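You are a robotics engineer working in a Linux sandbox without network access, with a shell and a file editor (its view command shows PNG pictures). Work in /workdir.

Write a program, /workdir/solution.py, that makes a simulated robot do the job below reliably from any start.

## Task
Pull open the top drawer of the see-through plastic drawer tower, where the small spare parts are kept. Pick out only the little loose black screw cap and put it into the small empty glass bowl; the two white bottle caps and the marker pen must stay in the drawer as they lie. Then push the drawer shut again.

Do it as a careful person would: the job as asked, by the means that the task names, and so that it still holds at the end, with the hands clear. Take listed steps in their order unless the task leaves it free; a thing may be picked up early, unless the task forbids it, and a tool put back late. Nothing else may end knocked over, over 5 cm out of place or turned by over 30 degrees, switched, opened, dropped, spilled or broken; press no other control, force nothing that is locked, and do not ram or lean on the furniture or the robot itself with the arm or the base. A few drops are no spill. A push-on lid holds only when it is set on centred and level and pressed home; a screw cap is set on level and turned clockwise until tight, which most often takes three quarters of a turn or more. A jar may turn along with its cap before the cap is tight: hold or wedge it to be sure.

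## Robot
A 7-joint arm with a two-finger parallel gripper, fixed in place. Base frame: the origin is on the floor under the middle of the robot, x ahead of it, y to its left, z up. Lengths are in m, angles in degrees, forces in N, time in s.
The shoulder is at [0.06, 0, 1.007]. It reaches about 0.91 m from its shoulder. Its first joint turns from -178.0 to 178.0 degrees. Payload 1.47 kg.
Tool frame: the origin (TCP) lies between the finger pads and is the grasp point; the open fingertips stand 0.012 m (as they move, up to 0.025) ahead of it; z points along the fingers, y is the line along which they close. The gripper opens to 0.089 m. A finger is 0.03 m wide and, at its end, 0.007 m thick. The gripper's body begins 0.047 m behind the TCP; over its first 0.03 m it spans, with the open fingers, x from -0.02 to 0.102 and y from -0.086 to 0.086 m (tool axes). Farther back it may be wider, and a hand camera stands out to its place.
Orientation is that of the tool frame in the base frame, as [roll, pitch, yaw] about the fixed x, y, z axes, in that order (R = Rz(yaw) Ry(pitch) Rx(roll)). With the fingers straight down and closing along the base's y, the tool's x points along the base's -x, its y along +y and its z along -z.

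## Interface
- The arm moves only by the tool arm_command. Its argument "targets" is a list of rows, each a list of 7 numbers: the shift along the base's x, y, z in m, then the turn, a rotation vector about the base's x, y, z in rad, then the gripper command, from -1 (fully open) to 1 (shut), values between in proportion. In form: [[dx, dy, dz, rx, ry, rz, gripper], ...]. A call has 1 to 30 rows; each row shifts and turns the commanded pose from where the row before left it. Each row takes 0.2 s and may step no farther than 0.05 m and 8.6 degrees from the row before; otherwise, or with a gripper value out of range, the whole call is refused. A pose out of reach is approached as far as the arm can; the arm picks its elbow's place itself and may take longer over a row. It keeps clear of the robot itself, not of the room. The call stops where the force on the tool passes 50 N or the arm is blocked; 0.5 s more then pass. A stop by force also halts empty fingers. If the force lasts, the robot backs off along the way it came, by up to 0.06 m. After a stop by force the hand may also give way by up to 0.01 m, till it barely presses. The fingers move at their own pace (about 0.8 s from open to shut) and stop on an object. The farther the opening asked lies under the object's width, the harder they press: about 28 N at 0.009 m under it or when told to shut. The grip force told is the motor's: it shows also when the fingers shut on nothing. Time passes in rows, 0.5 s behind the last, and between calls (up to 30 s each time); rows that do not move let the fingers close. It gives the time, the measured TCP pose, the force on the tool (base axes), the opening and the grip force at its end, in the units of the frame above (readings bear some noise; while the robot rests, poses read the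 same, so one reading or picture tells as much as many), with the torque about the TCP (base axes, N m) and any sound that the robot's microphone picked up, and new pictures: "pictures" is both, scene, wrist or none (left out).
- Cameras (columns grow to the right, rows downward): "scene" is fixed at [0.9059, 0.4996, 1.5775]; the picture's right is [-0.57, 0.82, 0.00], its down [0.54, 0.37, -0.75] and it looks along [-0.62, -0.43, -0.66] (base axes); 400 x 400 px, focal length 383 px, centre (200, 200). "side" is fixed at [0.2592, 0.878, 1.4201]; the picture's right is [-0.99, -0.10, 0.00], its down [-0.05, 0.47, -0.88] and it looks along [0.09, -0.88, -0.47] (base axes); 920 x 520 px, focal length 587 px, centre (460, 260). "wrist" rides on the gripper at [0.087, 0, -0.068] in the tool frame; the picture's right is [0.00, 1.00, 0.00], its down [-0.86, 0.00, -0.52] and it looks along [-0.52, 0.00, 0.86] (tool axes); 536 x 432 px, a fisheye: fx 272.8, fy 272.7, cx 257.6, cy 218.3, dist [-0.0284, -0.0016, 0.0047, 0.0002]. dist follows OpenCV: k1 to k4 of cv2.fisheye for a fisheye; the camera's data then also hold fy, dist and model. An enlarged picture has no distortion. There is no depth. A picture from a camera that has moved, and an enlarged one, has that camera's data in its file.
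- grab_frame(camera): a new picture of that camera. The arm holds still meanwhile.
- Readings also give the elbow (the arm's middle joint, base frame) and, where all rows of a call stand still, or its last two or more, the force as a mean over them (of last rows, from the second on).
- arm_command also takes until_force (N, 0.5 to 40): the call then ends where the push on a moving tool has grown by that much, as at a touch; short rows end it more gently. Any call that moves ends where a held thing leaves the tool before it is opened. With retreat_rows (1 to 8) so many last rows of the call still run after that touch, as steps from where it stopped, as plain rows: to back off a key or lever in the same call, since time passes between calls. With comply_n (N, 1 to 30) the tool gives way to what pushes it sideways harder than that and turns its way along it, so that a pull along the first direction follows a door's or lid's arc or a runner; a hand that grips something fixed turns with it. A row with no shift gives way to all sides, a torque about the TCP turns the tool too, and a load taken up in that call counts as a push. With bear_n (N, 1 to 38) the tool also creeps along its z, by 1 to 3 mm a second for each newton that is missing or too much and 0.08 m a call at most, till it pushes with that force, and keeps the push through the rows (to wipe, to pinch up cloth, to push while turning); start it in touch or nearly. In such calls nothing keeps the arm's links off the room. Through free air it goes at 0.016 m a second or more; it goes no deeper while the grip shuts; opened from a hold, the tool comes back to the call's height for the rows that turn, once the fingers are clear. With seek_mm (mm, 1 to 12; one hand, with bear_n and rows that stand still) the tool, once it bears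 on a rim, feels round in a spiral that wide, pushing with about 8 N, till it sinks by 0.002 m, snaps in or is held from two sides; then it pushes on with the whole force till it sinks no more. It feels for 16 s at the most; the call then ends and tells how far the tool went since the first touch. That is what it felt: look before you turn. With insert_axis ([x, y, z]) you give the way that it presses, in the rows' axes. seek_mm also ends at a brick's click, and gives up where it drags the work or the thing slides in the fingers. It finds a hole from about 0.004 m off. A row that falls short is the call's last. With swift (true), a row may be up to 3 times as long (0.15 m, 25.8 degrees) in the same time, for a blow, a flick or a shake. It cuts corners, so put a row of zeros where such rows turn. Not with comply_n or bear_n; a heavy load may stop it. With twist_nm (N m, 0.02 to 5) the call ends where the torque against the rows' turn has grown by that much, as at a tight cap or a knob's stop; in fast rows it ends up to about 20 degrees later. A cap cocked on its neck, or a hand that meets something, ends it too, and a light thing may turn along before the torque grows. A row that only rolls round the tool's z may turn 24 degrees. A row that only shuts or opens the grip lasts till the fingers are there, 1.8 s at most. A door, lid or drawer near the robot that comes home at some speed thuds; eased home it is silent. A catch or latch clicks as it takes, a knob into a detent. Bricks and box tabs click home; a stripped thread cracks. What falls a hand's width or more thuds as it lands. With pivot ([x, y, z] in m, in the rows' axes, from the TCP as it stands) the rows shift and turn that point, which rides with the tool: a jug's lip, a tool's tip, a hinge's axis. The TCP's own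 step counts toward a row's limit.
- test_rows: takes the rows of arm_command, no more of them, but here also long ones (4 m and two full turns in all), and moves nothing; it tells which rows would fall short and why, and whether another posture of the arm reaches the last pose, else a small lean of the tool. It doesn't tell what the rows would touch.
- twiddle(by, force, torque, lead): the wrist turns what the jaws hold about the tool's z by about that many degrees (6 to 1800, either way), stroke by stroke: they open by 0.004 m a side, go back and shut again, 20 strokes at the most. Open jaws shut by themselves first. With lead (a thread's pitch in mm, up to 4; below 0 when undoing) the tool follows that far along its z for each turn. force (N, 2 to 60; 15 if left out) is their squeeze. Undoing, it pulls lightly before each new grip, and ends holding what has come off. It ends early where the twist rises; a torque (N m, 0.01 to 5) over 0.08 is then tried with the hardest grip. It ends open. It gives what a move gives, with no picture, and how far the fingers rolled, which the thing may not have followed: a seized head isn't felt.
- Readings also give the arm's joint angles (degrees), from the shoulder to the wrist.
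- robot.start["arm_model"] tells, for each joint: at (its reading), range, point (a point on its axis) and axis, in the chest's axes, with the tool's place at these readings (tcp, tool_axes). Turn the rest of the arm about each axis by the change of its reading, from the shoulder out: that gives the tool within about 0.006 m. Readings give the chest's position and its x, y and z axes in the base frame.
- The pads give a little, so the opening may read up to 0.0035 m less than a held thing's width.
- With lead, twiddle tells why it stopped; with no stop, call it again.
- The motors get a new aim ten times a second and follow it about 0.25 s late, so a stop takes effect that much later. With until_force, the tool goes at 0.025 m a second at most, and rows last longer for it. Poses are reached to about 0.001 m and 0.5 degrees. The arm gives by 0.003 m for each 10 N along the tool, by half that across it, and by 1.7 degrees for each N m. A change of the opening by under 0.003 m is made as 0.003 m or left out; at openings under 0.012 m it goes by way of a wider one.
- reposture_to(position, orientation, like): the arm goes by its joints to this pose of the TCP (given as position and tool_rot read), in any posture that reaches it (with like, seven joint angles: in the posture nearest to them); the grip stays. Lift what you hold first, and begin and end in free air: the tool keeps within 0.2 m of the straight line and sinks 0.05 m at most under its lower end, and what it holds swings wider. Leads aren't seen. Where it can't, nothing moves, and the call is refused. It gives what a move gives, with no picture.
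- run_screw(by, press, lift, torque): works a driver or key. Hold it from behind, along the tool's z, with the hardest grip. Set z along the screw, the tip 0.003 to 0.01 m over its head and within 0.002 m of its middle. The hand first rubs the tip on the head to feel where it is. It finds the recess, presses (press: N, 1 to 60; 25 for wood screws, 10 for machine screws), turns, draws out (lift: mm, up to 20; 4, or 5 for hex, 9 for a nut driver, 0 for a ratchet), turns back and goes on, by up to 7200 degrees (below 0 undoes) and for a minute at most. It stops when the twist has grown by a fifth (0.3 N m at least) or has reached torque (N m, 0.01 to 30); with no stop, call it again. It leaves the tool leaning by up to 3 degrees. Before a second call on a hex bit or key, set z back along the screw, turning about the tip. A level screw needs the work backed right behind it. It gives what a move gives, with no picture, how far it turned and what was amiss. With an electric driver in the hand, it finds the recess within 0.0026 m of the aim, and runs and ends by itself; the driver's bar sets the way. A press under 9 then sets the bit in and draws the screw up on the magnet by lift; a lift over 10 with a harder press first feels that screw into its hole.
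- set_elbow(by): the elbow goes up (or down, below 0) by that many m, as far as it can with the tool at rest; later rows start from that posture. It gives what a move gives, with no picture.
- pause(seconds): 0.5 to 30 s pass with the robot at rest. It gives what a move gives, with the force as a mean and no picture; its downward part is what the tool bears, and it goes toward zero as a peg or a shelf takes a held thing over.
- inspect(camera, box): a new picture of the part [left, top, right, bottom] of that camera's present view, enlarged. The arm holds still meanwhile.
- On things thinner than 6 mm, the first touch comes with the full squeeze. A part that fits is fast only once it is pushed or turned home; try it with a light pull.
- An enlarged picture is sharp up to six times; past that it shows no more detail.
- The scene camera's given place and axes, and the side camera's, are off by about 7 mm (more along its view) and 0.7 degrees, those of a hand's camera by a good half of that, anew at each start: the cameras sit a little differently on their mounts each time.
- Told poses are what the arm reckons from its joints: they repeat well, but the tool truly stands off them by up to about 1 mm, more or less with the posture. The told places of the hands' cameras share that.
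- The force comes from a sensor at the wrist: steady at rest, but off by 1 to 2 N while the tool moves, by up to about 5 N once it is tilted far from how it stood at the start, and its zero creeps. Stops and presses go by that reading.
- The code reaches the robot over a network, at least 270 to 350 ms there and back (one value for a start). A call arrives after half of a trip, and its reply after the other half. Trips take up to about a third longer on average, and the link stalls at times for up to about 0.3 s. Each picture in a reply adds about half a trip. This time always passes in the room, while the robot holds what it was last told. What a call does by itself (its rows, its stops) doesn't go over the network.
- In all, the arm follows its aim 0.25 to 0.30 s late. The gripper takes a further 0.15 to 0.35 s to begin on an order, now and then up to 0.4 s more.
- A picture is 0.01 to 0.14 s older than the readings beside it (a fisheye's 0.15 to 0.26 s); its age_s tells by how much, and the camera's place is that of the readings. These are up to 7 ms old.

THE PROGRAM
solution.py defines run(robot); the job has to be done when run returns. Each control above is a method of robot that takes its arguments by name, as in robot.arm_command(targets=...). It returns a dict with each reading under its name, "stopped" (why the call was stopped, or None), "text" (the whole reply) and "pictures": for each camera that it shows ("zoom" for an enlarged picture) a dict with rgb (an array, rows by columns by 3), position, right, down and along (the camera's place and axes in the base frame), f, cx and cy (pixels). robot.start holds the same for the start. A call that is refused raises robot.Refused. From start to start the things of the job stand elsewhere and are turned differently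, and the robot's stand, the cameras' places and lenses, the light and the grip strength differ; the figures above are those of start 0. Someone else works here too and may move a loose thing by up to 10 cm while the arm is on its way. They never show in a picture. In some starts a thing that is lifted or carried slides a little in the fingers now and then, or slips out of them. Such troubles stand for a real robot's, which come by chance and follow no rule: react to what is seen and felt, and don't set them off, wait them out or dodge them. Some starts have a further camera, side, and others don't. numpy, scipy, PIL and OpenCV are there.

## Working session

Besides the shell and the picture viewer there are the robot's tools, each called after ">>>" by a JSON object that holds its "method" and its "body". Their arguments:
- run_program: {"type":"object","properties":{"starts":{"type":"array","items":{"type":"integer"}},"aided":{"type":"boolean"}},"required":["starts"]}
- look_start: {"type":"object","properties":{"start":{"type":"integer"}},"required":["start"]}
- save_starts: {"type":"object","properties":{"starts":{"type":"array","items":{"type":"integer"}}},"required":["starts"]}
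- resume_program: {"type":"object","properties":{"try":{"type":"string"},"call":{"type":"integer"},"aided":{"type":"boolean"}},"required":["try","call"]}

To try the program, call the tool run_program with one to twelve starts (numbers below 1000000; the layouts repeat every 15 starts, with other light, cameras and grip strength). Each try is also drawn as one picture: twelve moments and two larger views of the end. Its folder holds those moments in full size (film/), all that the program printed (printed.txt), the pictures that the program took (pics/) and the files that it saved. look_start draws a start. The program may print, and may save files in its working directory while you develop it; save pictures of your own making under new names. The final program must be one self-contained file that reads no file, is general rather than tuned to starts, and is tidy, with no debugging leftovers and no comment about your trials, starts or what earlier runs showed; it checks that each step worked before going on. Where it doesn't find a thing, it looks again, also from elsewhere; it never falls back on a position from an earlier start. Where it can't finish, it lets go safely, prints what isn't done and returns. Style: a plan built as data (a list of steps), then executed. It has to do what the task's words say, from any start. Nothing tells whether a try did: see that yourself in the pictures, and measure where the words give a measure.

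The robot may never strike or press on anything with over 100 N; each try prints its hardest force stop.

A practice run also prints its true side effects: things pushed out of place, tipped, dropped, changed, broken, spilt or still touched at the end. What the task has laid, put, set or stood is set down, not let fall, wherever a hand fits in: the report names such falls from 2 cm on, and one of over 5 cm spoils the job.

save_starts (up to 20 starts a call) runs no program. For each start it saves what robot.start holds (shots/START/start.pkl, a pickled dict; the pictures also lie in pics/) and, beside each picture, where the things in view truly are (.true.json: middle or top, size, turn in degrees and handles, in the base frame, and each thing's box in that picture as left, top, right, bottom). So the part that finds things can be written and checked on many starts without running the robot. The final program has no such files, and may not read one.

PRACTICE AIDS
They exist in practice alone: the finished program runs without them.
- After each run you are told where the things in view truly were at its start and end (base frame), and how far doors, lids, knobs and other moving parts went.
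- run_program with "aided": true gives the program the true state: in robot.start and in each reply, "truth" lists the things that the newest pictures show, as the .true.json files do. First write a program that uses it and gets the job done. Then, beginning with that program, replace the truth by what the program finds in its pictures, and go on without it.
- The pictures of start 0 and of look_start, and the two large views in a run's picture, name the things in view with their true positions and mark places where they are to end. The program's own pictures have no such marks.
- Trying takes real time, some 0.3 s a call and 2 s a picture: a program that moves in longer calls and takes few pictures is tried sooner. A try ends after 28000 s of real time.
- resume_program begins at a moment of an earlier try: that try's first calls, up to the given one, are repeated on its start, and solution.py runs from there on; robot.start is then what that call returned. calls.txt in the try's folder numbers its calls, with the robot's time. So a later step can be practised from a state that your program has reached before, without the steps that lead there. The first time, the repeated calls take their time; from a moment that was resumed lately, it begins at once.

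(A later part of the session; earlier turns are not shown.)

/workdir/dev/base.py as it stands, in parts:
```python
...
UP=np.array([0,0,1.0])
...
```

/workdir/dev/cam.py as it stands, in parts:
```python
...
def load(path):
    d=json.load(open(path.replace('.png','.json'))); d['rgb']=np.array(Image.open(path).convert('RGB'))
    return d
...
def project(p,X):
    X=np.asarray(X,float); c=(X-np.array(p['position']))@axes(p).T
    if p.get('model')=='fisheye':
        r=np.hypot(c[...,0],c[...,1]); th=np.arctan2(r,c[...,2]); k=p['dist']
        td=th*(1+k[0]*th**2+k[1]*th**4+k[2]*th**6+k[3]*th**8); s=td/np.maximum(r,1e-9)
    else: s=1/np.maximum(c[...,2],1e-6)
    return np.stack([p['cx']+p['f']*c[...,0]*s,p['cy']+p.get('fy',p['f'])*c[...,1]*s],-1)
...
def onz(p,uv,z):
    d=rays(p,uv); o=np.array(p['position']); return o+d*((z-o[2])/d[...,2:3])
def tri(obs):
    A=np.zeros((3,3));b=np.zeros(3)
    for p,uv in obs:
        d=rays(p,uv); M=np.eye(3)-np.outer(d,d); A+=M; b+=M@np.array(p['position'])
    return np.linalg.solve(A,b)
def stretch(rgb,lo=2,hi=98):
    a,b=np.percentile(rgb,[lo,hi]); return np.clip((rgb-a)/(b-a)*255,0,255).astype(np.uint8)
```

View /tmp/m.png

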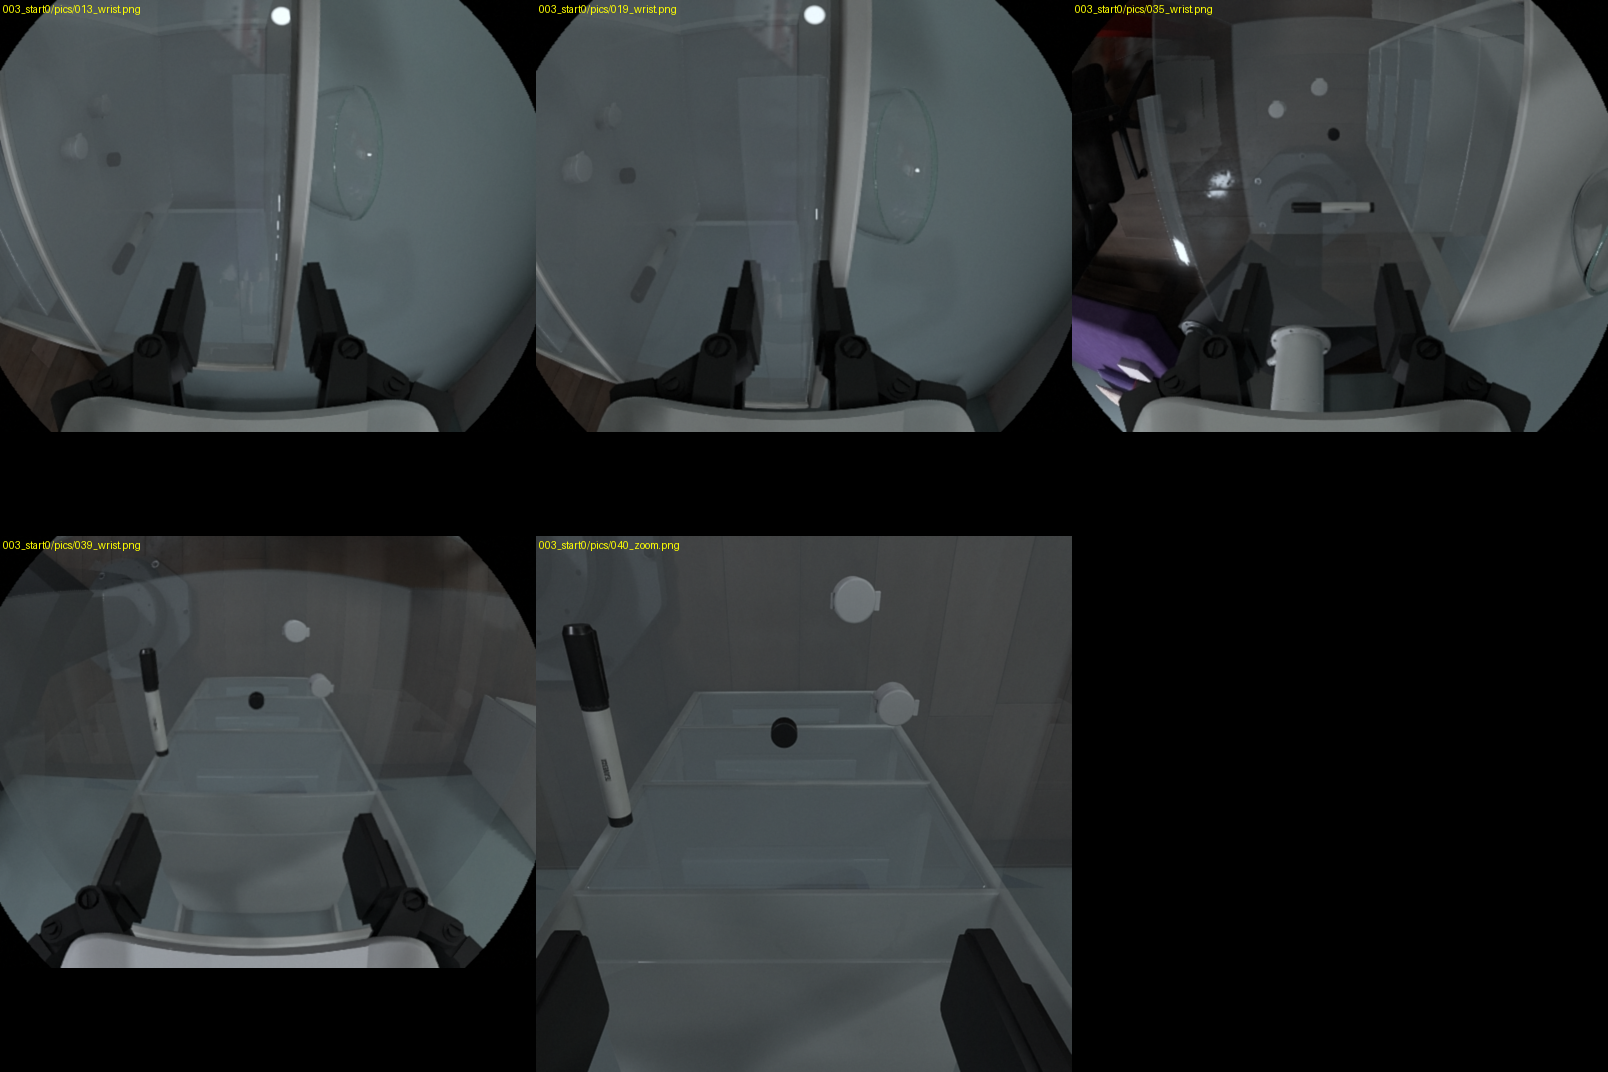

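```bash
cd /workdir; cat > dev/kin.py <<'EOF'
import numpy as np
from scipy.spatial.transform import Rotation as Rot
def skew(v): return np.array([[0,-v[2],v[1]],[v[2],0,-v[0]],[-v[1],v[0],0]])
class Kin:
    def __init__(s,start):
        m=start['arm_model']; c=np.array(start['chest position']); A=np.array(start['chest axes']).T
        s.q0=np.radians(m['at']); s.lim=np.radians(m['range'])
        s.pt=np.array(m['point'])@A.T+c; s.ax=np.array(m['axis'])@A.T; s.ax/=np.linalg.norm(s.ax,axis=1)[:,None]
        s.tcp=A@m['tcp']+c; s.R0=Rot.from_matrix(A@np.array(m['tool_axes']).T).as_matrix()
        s.K=[skew(a) for a in s.ax]
    def fk(s,q):
        R=np.eye(3); o=np.zeros(3); P=[];A=[]
        for i in range(7):
            P.append(R@s.pt[i]+o); A.append(R@s.ax[i]); d=q[i]-s.q0[i]
            Ri=np.eye(3)+np.sin(d)*s.K[i]+(1-np.cos(d))*s.K[i]@s.K[i]
            o=o+R@(s.pt[i]-Ri@s.pt[i]); R=R@Ri
        return R@s.tcp+o,R@s.R0,np.array(P),np.array(A)
    def jac(s,q):
        p,R,P,A=s.fk(q); return p,R,np.vstack([np.cross(A,p-P).T,A.T])
EOF
cat > /tmp/t.py <<'EOF'
import sys,re,pickle; sys.path.insert(0,'dev')
from kin import *
np.set_printoptions(precision=1,suppress=True,linewidth=200)
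st=pickle.load(open('shots/0/start.pkl','rb')); k=Kin(st)
for run in ['002','003']:
  q=np.radians(st['joint angles'])
  for l in open(f'runs/{run}_start0/printed.txt'):
    if not l.startswith('go'): continue
    v=re.findall(r'\[([^\]]*)\]',l); p1=np.array(eval(v[1])); R1=Rot.from_euler('xyz',eval(v[2]),degrees=True).as_matrix(); qt=np.array(eval(v[4]))
    p0,R0,_,_=k.fk(q); w=Rot.from_matrix(R1@R0.T).as_rotvec()
    for f in np.linspace(0,1,40):
        for _ in range(2):
            p,R,J=k.jac(q); e=np.r_[p0+f*(p1-p0)-p,Rot.from_matrix(Rot.from_rotvec(w*f).as_matrix()@R0@R.T).as_rotvec()]
            q=q+np.linalg.pinv(J)@e
    print(qt,np.degrees(q)-qt, 1000*(k.fk(np.radians(qt))[0]-p1)); q=np.radians(qt)
EOF
python3 /tmp/t.py
```

```text
[ 53.4 -12.4 -18.5 108.3  -4.1  83.5 -99.4] [ 2.3 -0.2 -1.9 -0.  -0.5  0.1  0.4] [ 0.2  0.1 -0.4]
[  50.    -1.6  -20.4  135.1   -0.9   46.5 -104.4] [ 1.9 -0.1 -1.9 -0.  -0.1  0.   0. ] [-0.  -0.1 -0.2]
[ 24.8   5.8  31.5 133.9 -53.7  65.7 135.8] [-5.3  0.4  5.5  0.  -0.5  0.5  0.4] [0.4 0.2 0.2]
[ 50.   54.6  17.5 113.1 -77.7 107.  170.2] [-0.2  0.1  0.2 -0.  -0.1  0.1  0. ] [ 0.  -0.1  0.2]
[ 25.    2.2  30.9 134.2 -50.8  65.8 131.9] [-0.2  0.   0.3  0.1 -0.   0.1  0. ] [0.5 0.  0.3]
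[ 21.5  49.5  30.5  69.4 -37.5  90.9  -4.6] [-0.6  0.2  0.9  0.1 -0.6  0.3  0.3] [0.6 0.8 0.7]
[ 53.9 -13.5 -17.1 117.7  -4.   75.  -96.7] [ 2.1 -0.2 -1.8  0.  -0.4  0.1  0.4] [0.6 0.1 0.2]
[ 42.2  -3.4  14.  131.6 -46.4  70.1  35.1] [-1.4 -0.   1.4  0.   0.2 -0.  -0.1] [0.4 0.3 0.4]
[ 51.2  35.9   9.6 125.5 -78.5  99.8  72.5] [ 0.3 -0.1 -0.4 -0.   0.1 -0.2 -0. ] [-0.2  0.1 -0.2]
[ 48.4  34.9   7.3 127.  -82.2  96.9  72.4] [-0.1 -0.   0.   0.1 -0.1 -0.   0.1] [0.1 0.4 0. ]
[ 47.2  34.6   6.2 127.5 -84.   95.7  72.3] [-0.   0.   0.   0.  -0.   0.   0.1] [-0.  -0.   0.1]
[ 47.4  34.5   6.4 127.5 -83.6  95.8  72.3] [-0.   0.1  0.   0.  -0.   0.1  0.1] [0.1 0.3 0.2]
[ 47.7  34.3   6.3 127.8 -84.   96.3  72.6] [-0.  -0.   0.   0.1  0.1  0.  -0. ] [ 0.3  0.5 -0.1]
[ 51.9  35.7   9.7 125.3 -78.  100.6  72.4] [-0.1 -0.   0.   0.1 -0.  -0.   0.1] [0.1 0.3 0. ]
[ 56.6  38.1  12.8 120.9 -72.2 105.3  72.2] [-0.1 -0.   0.2  0.1 -0.1  0.   0.1] [ 0.2  0.  -0. ]
[ 61.3  41.1  15.4 115.  -67.2 109.9  71.7] [-0.1 -0.1  0.2  0.1 -0.   0.   0.1] [ 0.5 -0.3 -0.1]
[ 66.3  45.1  17.2 107.5 -63.3 114.8  71. ] [-0.2 -0.1  0.2  0.1 -0.1  0.1  0.1] [-0.1  0.3 -0.5]
[ 71.6  49.9  18.2  98.2 -60.6 120.   69.8] [-0.1 -0.   0.3  0.2 -0.1  0.1  0.1] [0.7 0.3 0.1]
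[ 74.8  53.   18.3  92.5 -59.6 122.9  68.8] [-0.1  0.   0.3  0.1 -0.1  0.2  0.1] [ 0.5  0.1 -0.2]
[ 74.6  52.7  18.3  93.  -59.7 122.7  68.9] [ 0.   0.   0.   0.1 -0.  -0.   0. ] [0.4 0.2 0.5]
[ 74.3  51.9  18.7  94.2 -60.  121.9  68.6] [ 0.   0.   0.   0.   0.  -0.   0.1] [0.3 0.1 0.4]
[ 79.8  58.   18.4  82.4 -58.8 127.1  66.5] [-0.2  0.   0.3  0.  -0.1  0.2  0.1] [ 0.3  0.3 -0.2]
[ 80.   40.6  19.2  87.4 -61.6 134.3  53.8] [-0.8  0.2  1.1 -0.  -0.4  0.4  0.3] [ 0.  -0.  -0.2]
[ 41.9 -12.3  -3.8 125.2  -1.2  66.9  -6.5] [ 1.  -0.1 -0.8  0.  -0.3 -0.   0.3] [ 0.4 -0.4 -0.3]
[ 47.2  -5.6  -9.4 135.8  -1.3  50.  -96.2] [ 1.6 -0.  -1.6  0.  -0.3  0.1  0.2] [0.  1.  0.2]
```

```bash
cd /workdir; cat > /tmp/t.py <<'EOF'
import sys,re,pickle; sys.path.insert(0,'dev')
from kin import *
from cam import *
from PIL import ImageDraw
h=np.array([0.484,0.152,0]); n=np.array([-1,1,0])/2**.5; t=np.cross([0,0,1],n); UP=np.array([0,0,1.])
def rect(p,o,u,v,ur,vr,res=0.001):
    U,V=np.meshgrid(np.arange(ur[0],ur[1],res),np.arange(vr[1],vr[0],-res))
    uv=project(p,o+U[...,None]*u+V[...,None]*v).astype(np.float32)
    im=stretch(cv2.remap(p['rgb'],uv[...,0],uv[...,1],cv2.INTER_CUBIC)); im=Image.fromarray(im); d=ImageDraw.Draw(im)
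    for x in np.arange(np.ceil(ur[0]*20)/20,ur[1],0.05):
        X=(x-ur[0])/res; d.line([X,0,X,8],fill='red'); d.text((X-10,10),f'{x:.2f}',fill='yellow')
    for y in np.arange(np.ceil(vr[0]*20)/20,vr[1],0.05):
        Y=(vr[1]-y)/res; d.line([0,Y,8,Y],fill='red'); d.text((10,Y-5),f'{y:.2f}',fill='yellow')
    return np.array(im)
P=lambda r,n: load(f'runs/{r}_start0/pics/{n}.png')
c=h-0.22*n
a=rect(P('002','012_wrist'),h-0.026*n,t,UP,(-.25,.25),(-0.02,0.93))
b=rect(P('002','017_wrist'),c-0.192*t,n,UP,(-.25,.25),(-0.02,0.93))
d=pickle.load(open('shots/4/start.pkl','rb')); c4=np.array([0.555,0.011,0])-0.22*n
e=rect(d['pictures']['scene'],c4-0.192*t,n,UP,(-.25,.25),(-0.02,0.93))
f=rect(P('003','039_wrist'),h+UP*0.665,t,n,(-.25,.25),(-0.42,0.53))
Image.fromarray(np.hstack([a[:950],b[:950],e[:950],f[:950]])).save('/tmp/m.png')
EOF
python3 /tmp/t.py
```

```text
(no output)
```

View /tmp/m.png

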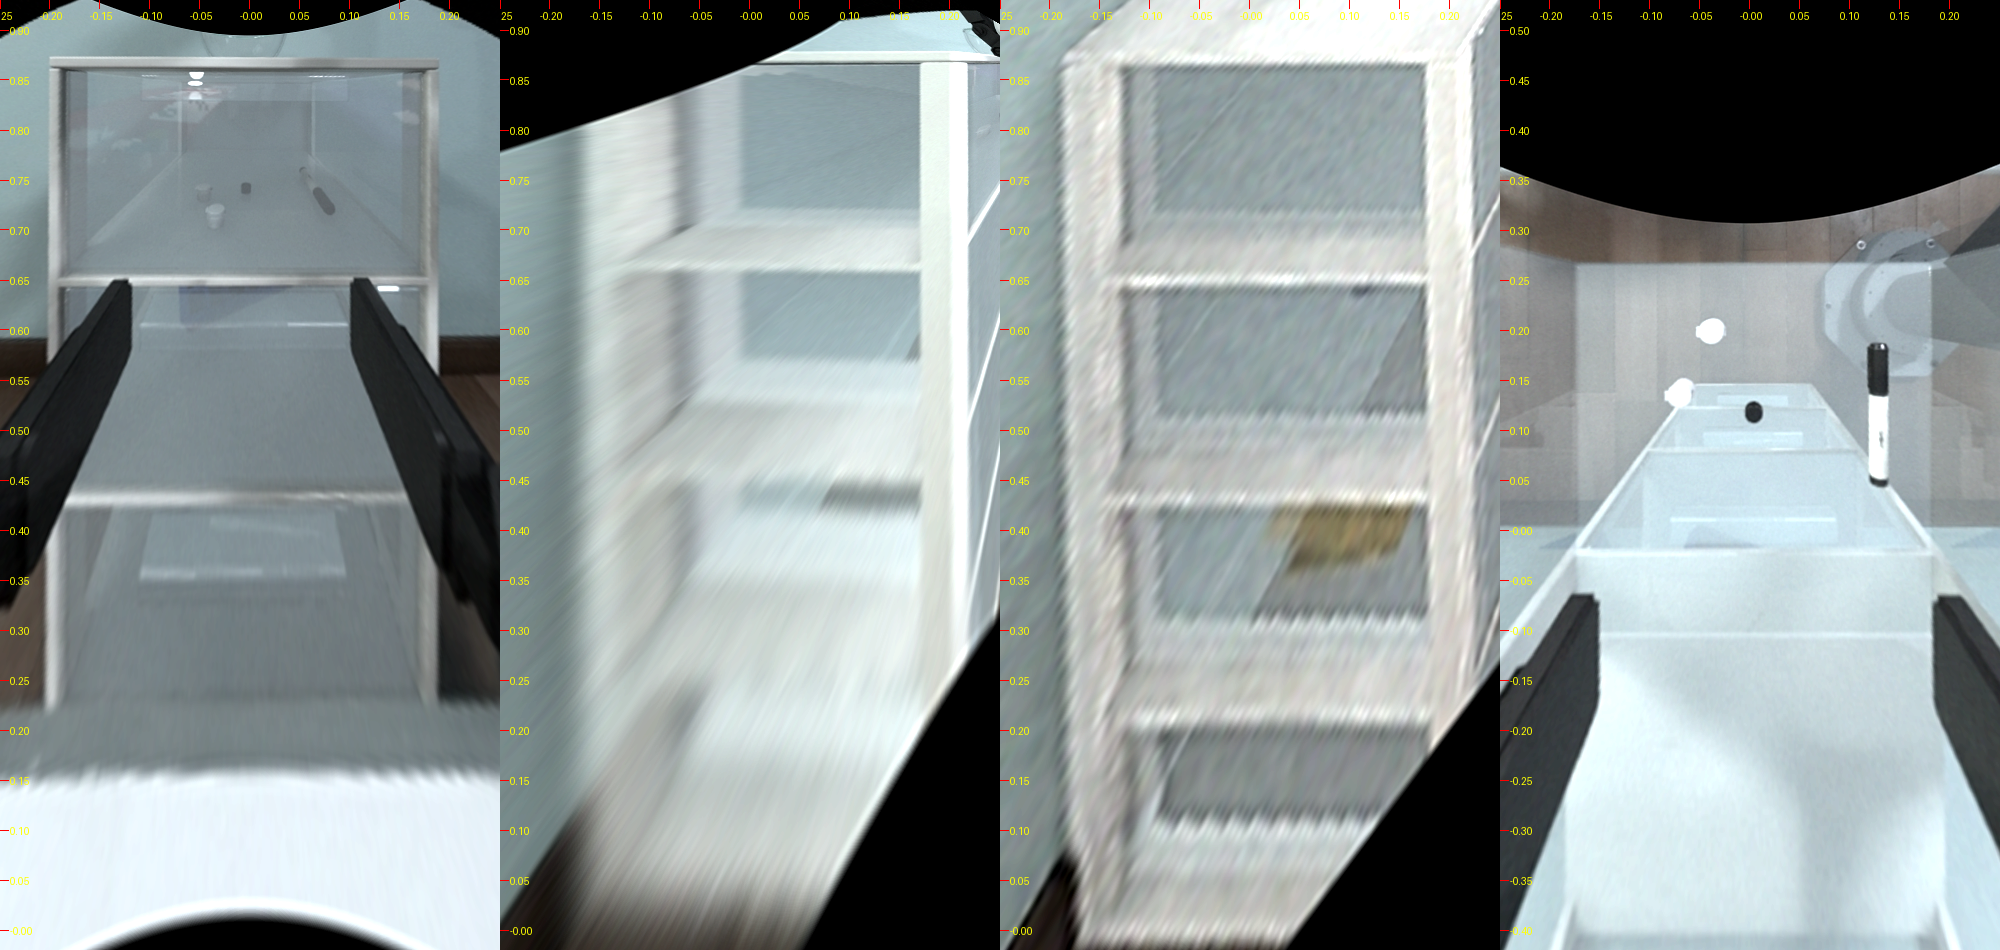

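```bash
cd /workdir; cat > dev/truth.py <<'EOF'
import json,pickle,numpy as np,glob
def start(s): return pickle.load(open(f'/workdir/shots/{s}/start.pkl','rb'))
def things(s):
    seen={}
    for f in glob.glob(f'/workdir/shots/{s}/pics/000_*.true.json'):
        for t in json.load(open(f))['things']: seen[t['name']]=t
    return seen
def tower(s):
    d=things(s)['top drawer tower drawer']; n=np.array(d['axis']); n/=np.linalg.norm(n)
    c=np.array(d['handles'][0])-0.22*n; return np.array([c[0],c[1],np.arctan2(n[1],n[0])])
EOF
cat > /tmp/t.py <<'EOF'
import sys,re,pickle; sys.path.insert(0,'dev')
from kin import *
from cam import *
import truth
from PIL import ImageDraw
UP=np.array([0,0,1.])
outs=[]
for s,cam,z in [(12,'wrist',0.75),(0,'wrist',0.75),(4,'side',0.75),(4,'side',1.0)]:
    x,y,a=truth.tower(s); n=np.array([np.cos(a),np.sin(a),0]); t=np.cross(UP,n); p=truth.start(s)['pictures'][cam]
    res=0.004
    U,V=np.meshgrid(np.arange(-1,1,res),np.arange(-0.3,1.7,res))
    uv=project(p,np.array([x,y,z])+U[...,None]*t+V[...,None]*n).astype(np.float32)
    im=Image.fromarray(stretch(cv2.remap(p['rgb'],uv[...,0],uv[...,1],cv2.INTER_LINEAR))); d=ImageDraw.Draw(im)
    for v in np.arange(-0.2,1.7,.2): d.line([0,(v+.3)/res,500,(v+.3)/res],fill=(80,80,0)); d.text((0,(v+.3)/res),f'{v:.1f}',fill='yellow')
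    for v in np.arange(-.8,1,.2): d.text(((v+1)/res,0),f'{v:.1f}',fill='yellow')
    outs.append(np.array(im))
top=np.hstack(outs)
st=truth.start(0); k=Kin(st)
HAND=[(0.087,0,-0.068,0.024),(0.06,0,-0.097,0.016),(0.04,0,-0.12,0.016),(0,0.025,-0.07,0.03),(0,-0.025,-0.07,0.03),(0,0.02,-0.115,0.04),(0,-0.02,-0.115,0.04),
(-0.048,0,-0.10,0.022),(-0.048,0,-0.125,0.022),(0,0,-0.165,0.05),(0,0,-0.21,0.046),(0,0,-0.255,0.046)]
outs=[]
for f,q in [('009',[53.9,-13.5,-17.1,117.7,-4.0,75.0,-96.7]),('036',[41.9,-12.3,-3.8,125.2,-1.2,66.9,-6.5]),('020',[47.7,34.3,6.3,127.8,-84.0,96.3,72.6]),('041',[47.2,-5.6,-9.4,135.8,-1.3,50.0,-96.2])]:
    p=load(glob.glob(f'runs/003_start0/pics/{f}_*.png')[0]) if (glob:=__import__('glob')) else 0
    tp,R,P,A=k.fk(np.radians(q)); im=Image.fromarray(stretch(p['rgb'])); d=ImageDraw.Draw(im)
    S=[(tp+R@h[:3],h[3]) for h in HAND]
    W=P[5]; 
    S+=[(W,0.05),(W+0.06*A[5],0.045),(W+0.06*A[5]-0.06*A[4],0.045),(W+0.035*A[5]-0.13*A[4],0.048),(W-0.2*A[4],0.05),(W-0.28*A[4],0.055),(P[3],0.06),(P[3]+0.08*A[3],0.06),(W+0.5*(tp-0.247*R[:,2]-W),0.045)]
    for c,r in S:
        uv=project(p,c); rr=p['f']*r/((c-p['position'])@p['along']); d.ellipse([uv[0]-rr,uv[1]-rr,uv[0]+rr,uv[1]+rr],outline='red')
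    outs.append(np.array(im))
bot=np.vstack([np.hstack(outs[:2]),np.hstack(outs[2:])])
Image.fromarray(np.vstack([top[:,:1840],bot])).save('/tmp/m.png')
EOF
python3 /tmp/t.py
```

```text
(no output)
```

View /tmp/m.png

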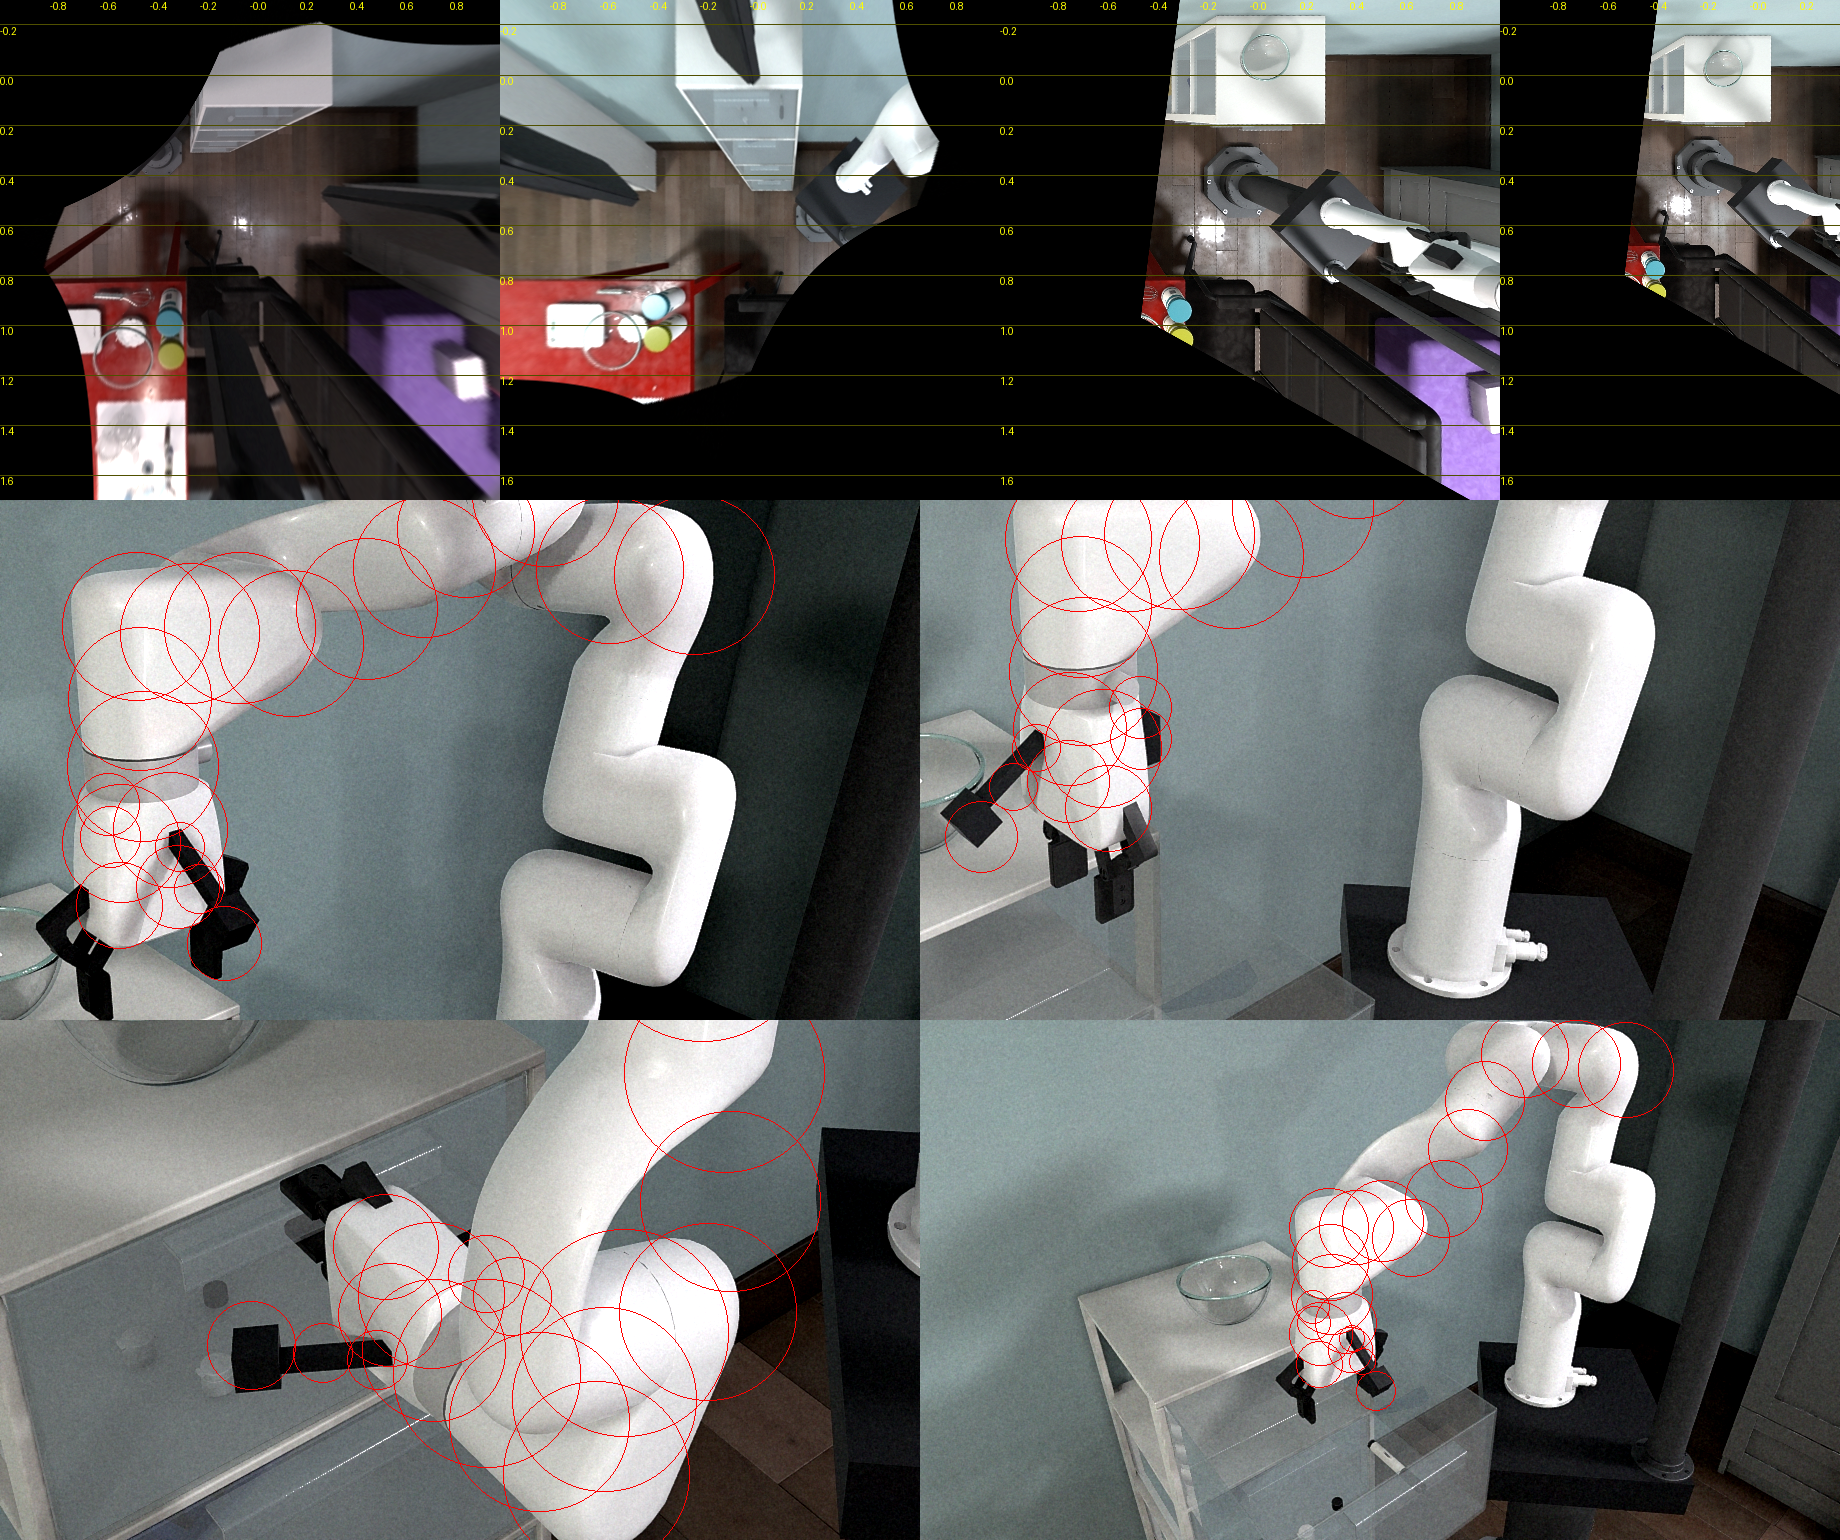

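```bash
cd /workdir; cat > /tmp/t.py <<'EOF'
import sys; sys.path.insert(0,'dev')
from cam import *
import truth
np.set_printoptions(precision=3,suppress=True)
P=truth.start(0)['pictures']
print('mast',tri([(P['side'],(742,440)),(P['scene'],(291,191))]), 'base',tri([(P['side'],(620,368)),(P['scene'],(223,197))]))
for uv in [(559,323),(712,330),(773,460),(567,450)]: print(onz(P['side'],uv,0.74))
for uv in [(174,207),(268,239),(306,196)]: print(onz(P['scene'],uv,0.74))
print(onz(P['side'],(742,440),0.74),onz(P['scene'],(291,191),0.74), onz(P['side'],(770,440),0.74))
print(tri([(P['side'],(868,5)),(P['scene'],(326,5))]))
EOF
python3 /tmp/t.py
```

```text
mast [-0.095  0.181  0.751] base [0.061 0.008 0.743]
[ 0.162 -0.137  0.74 ]
[-0.142 -0.144  0.74 ]
[-0.142  0.197  0.74 ]
[0.165 0.209 0.74 ]
[ 0.196 -0.095  0.74 ]
[0.149 0.222 0.74 ]
[-0.1    0.236  0.74 ]
[-0.108  0.159  0.74 ] [-0.096  0.184  0.74 ] [-0.152  0.155  0.74 ]
[-0.082  0.184  1.347]
```

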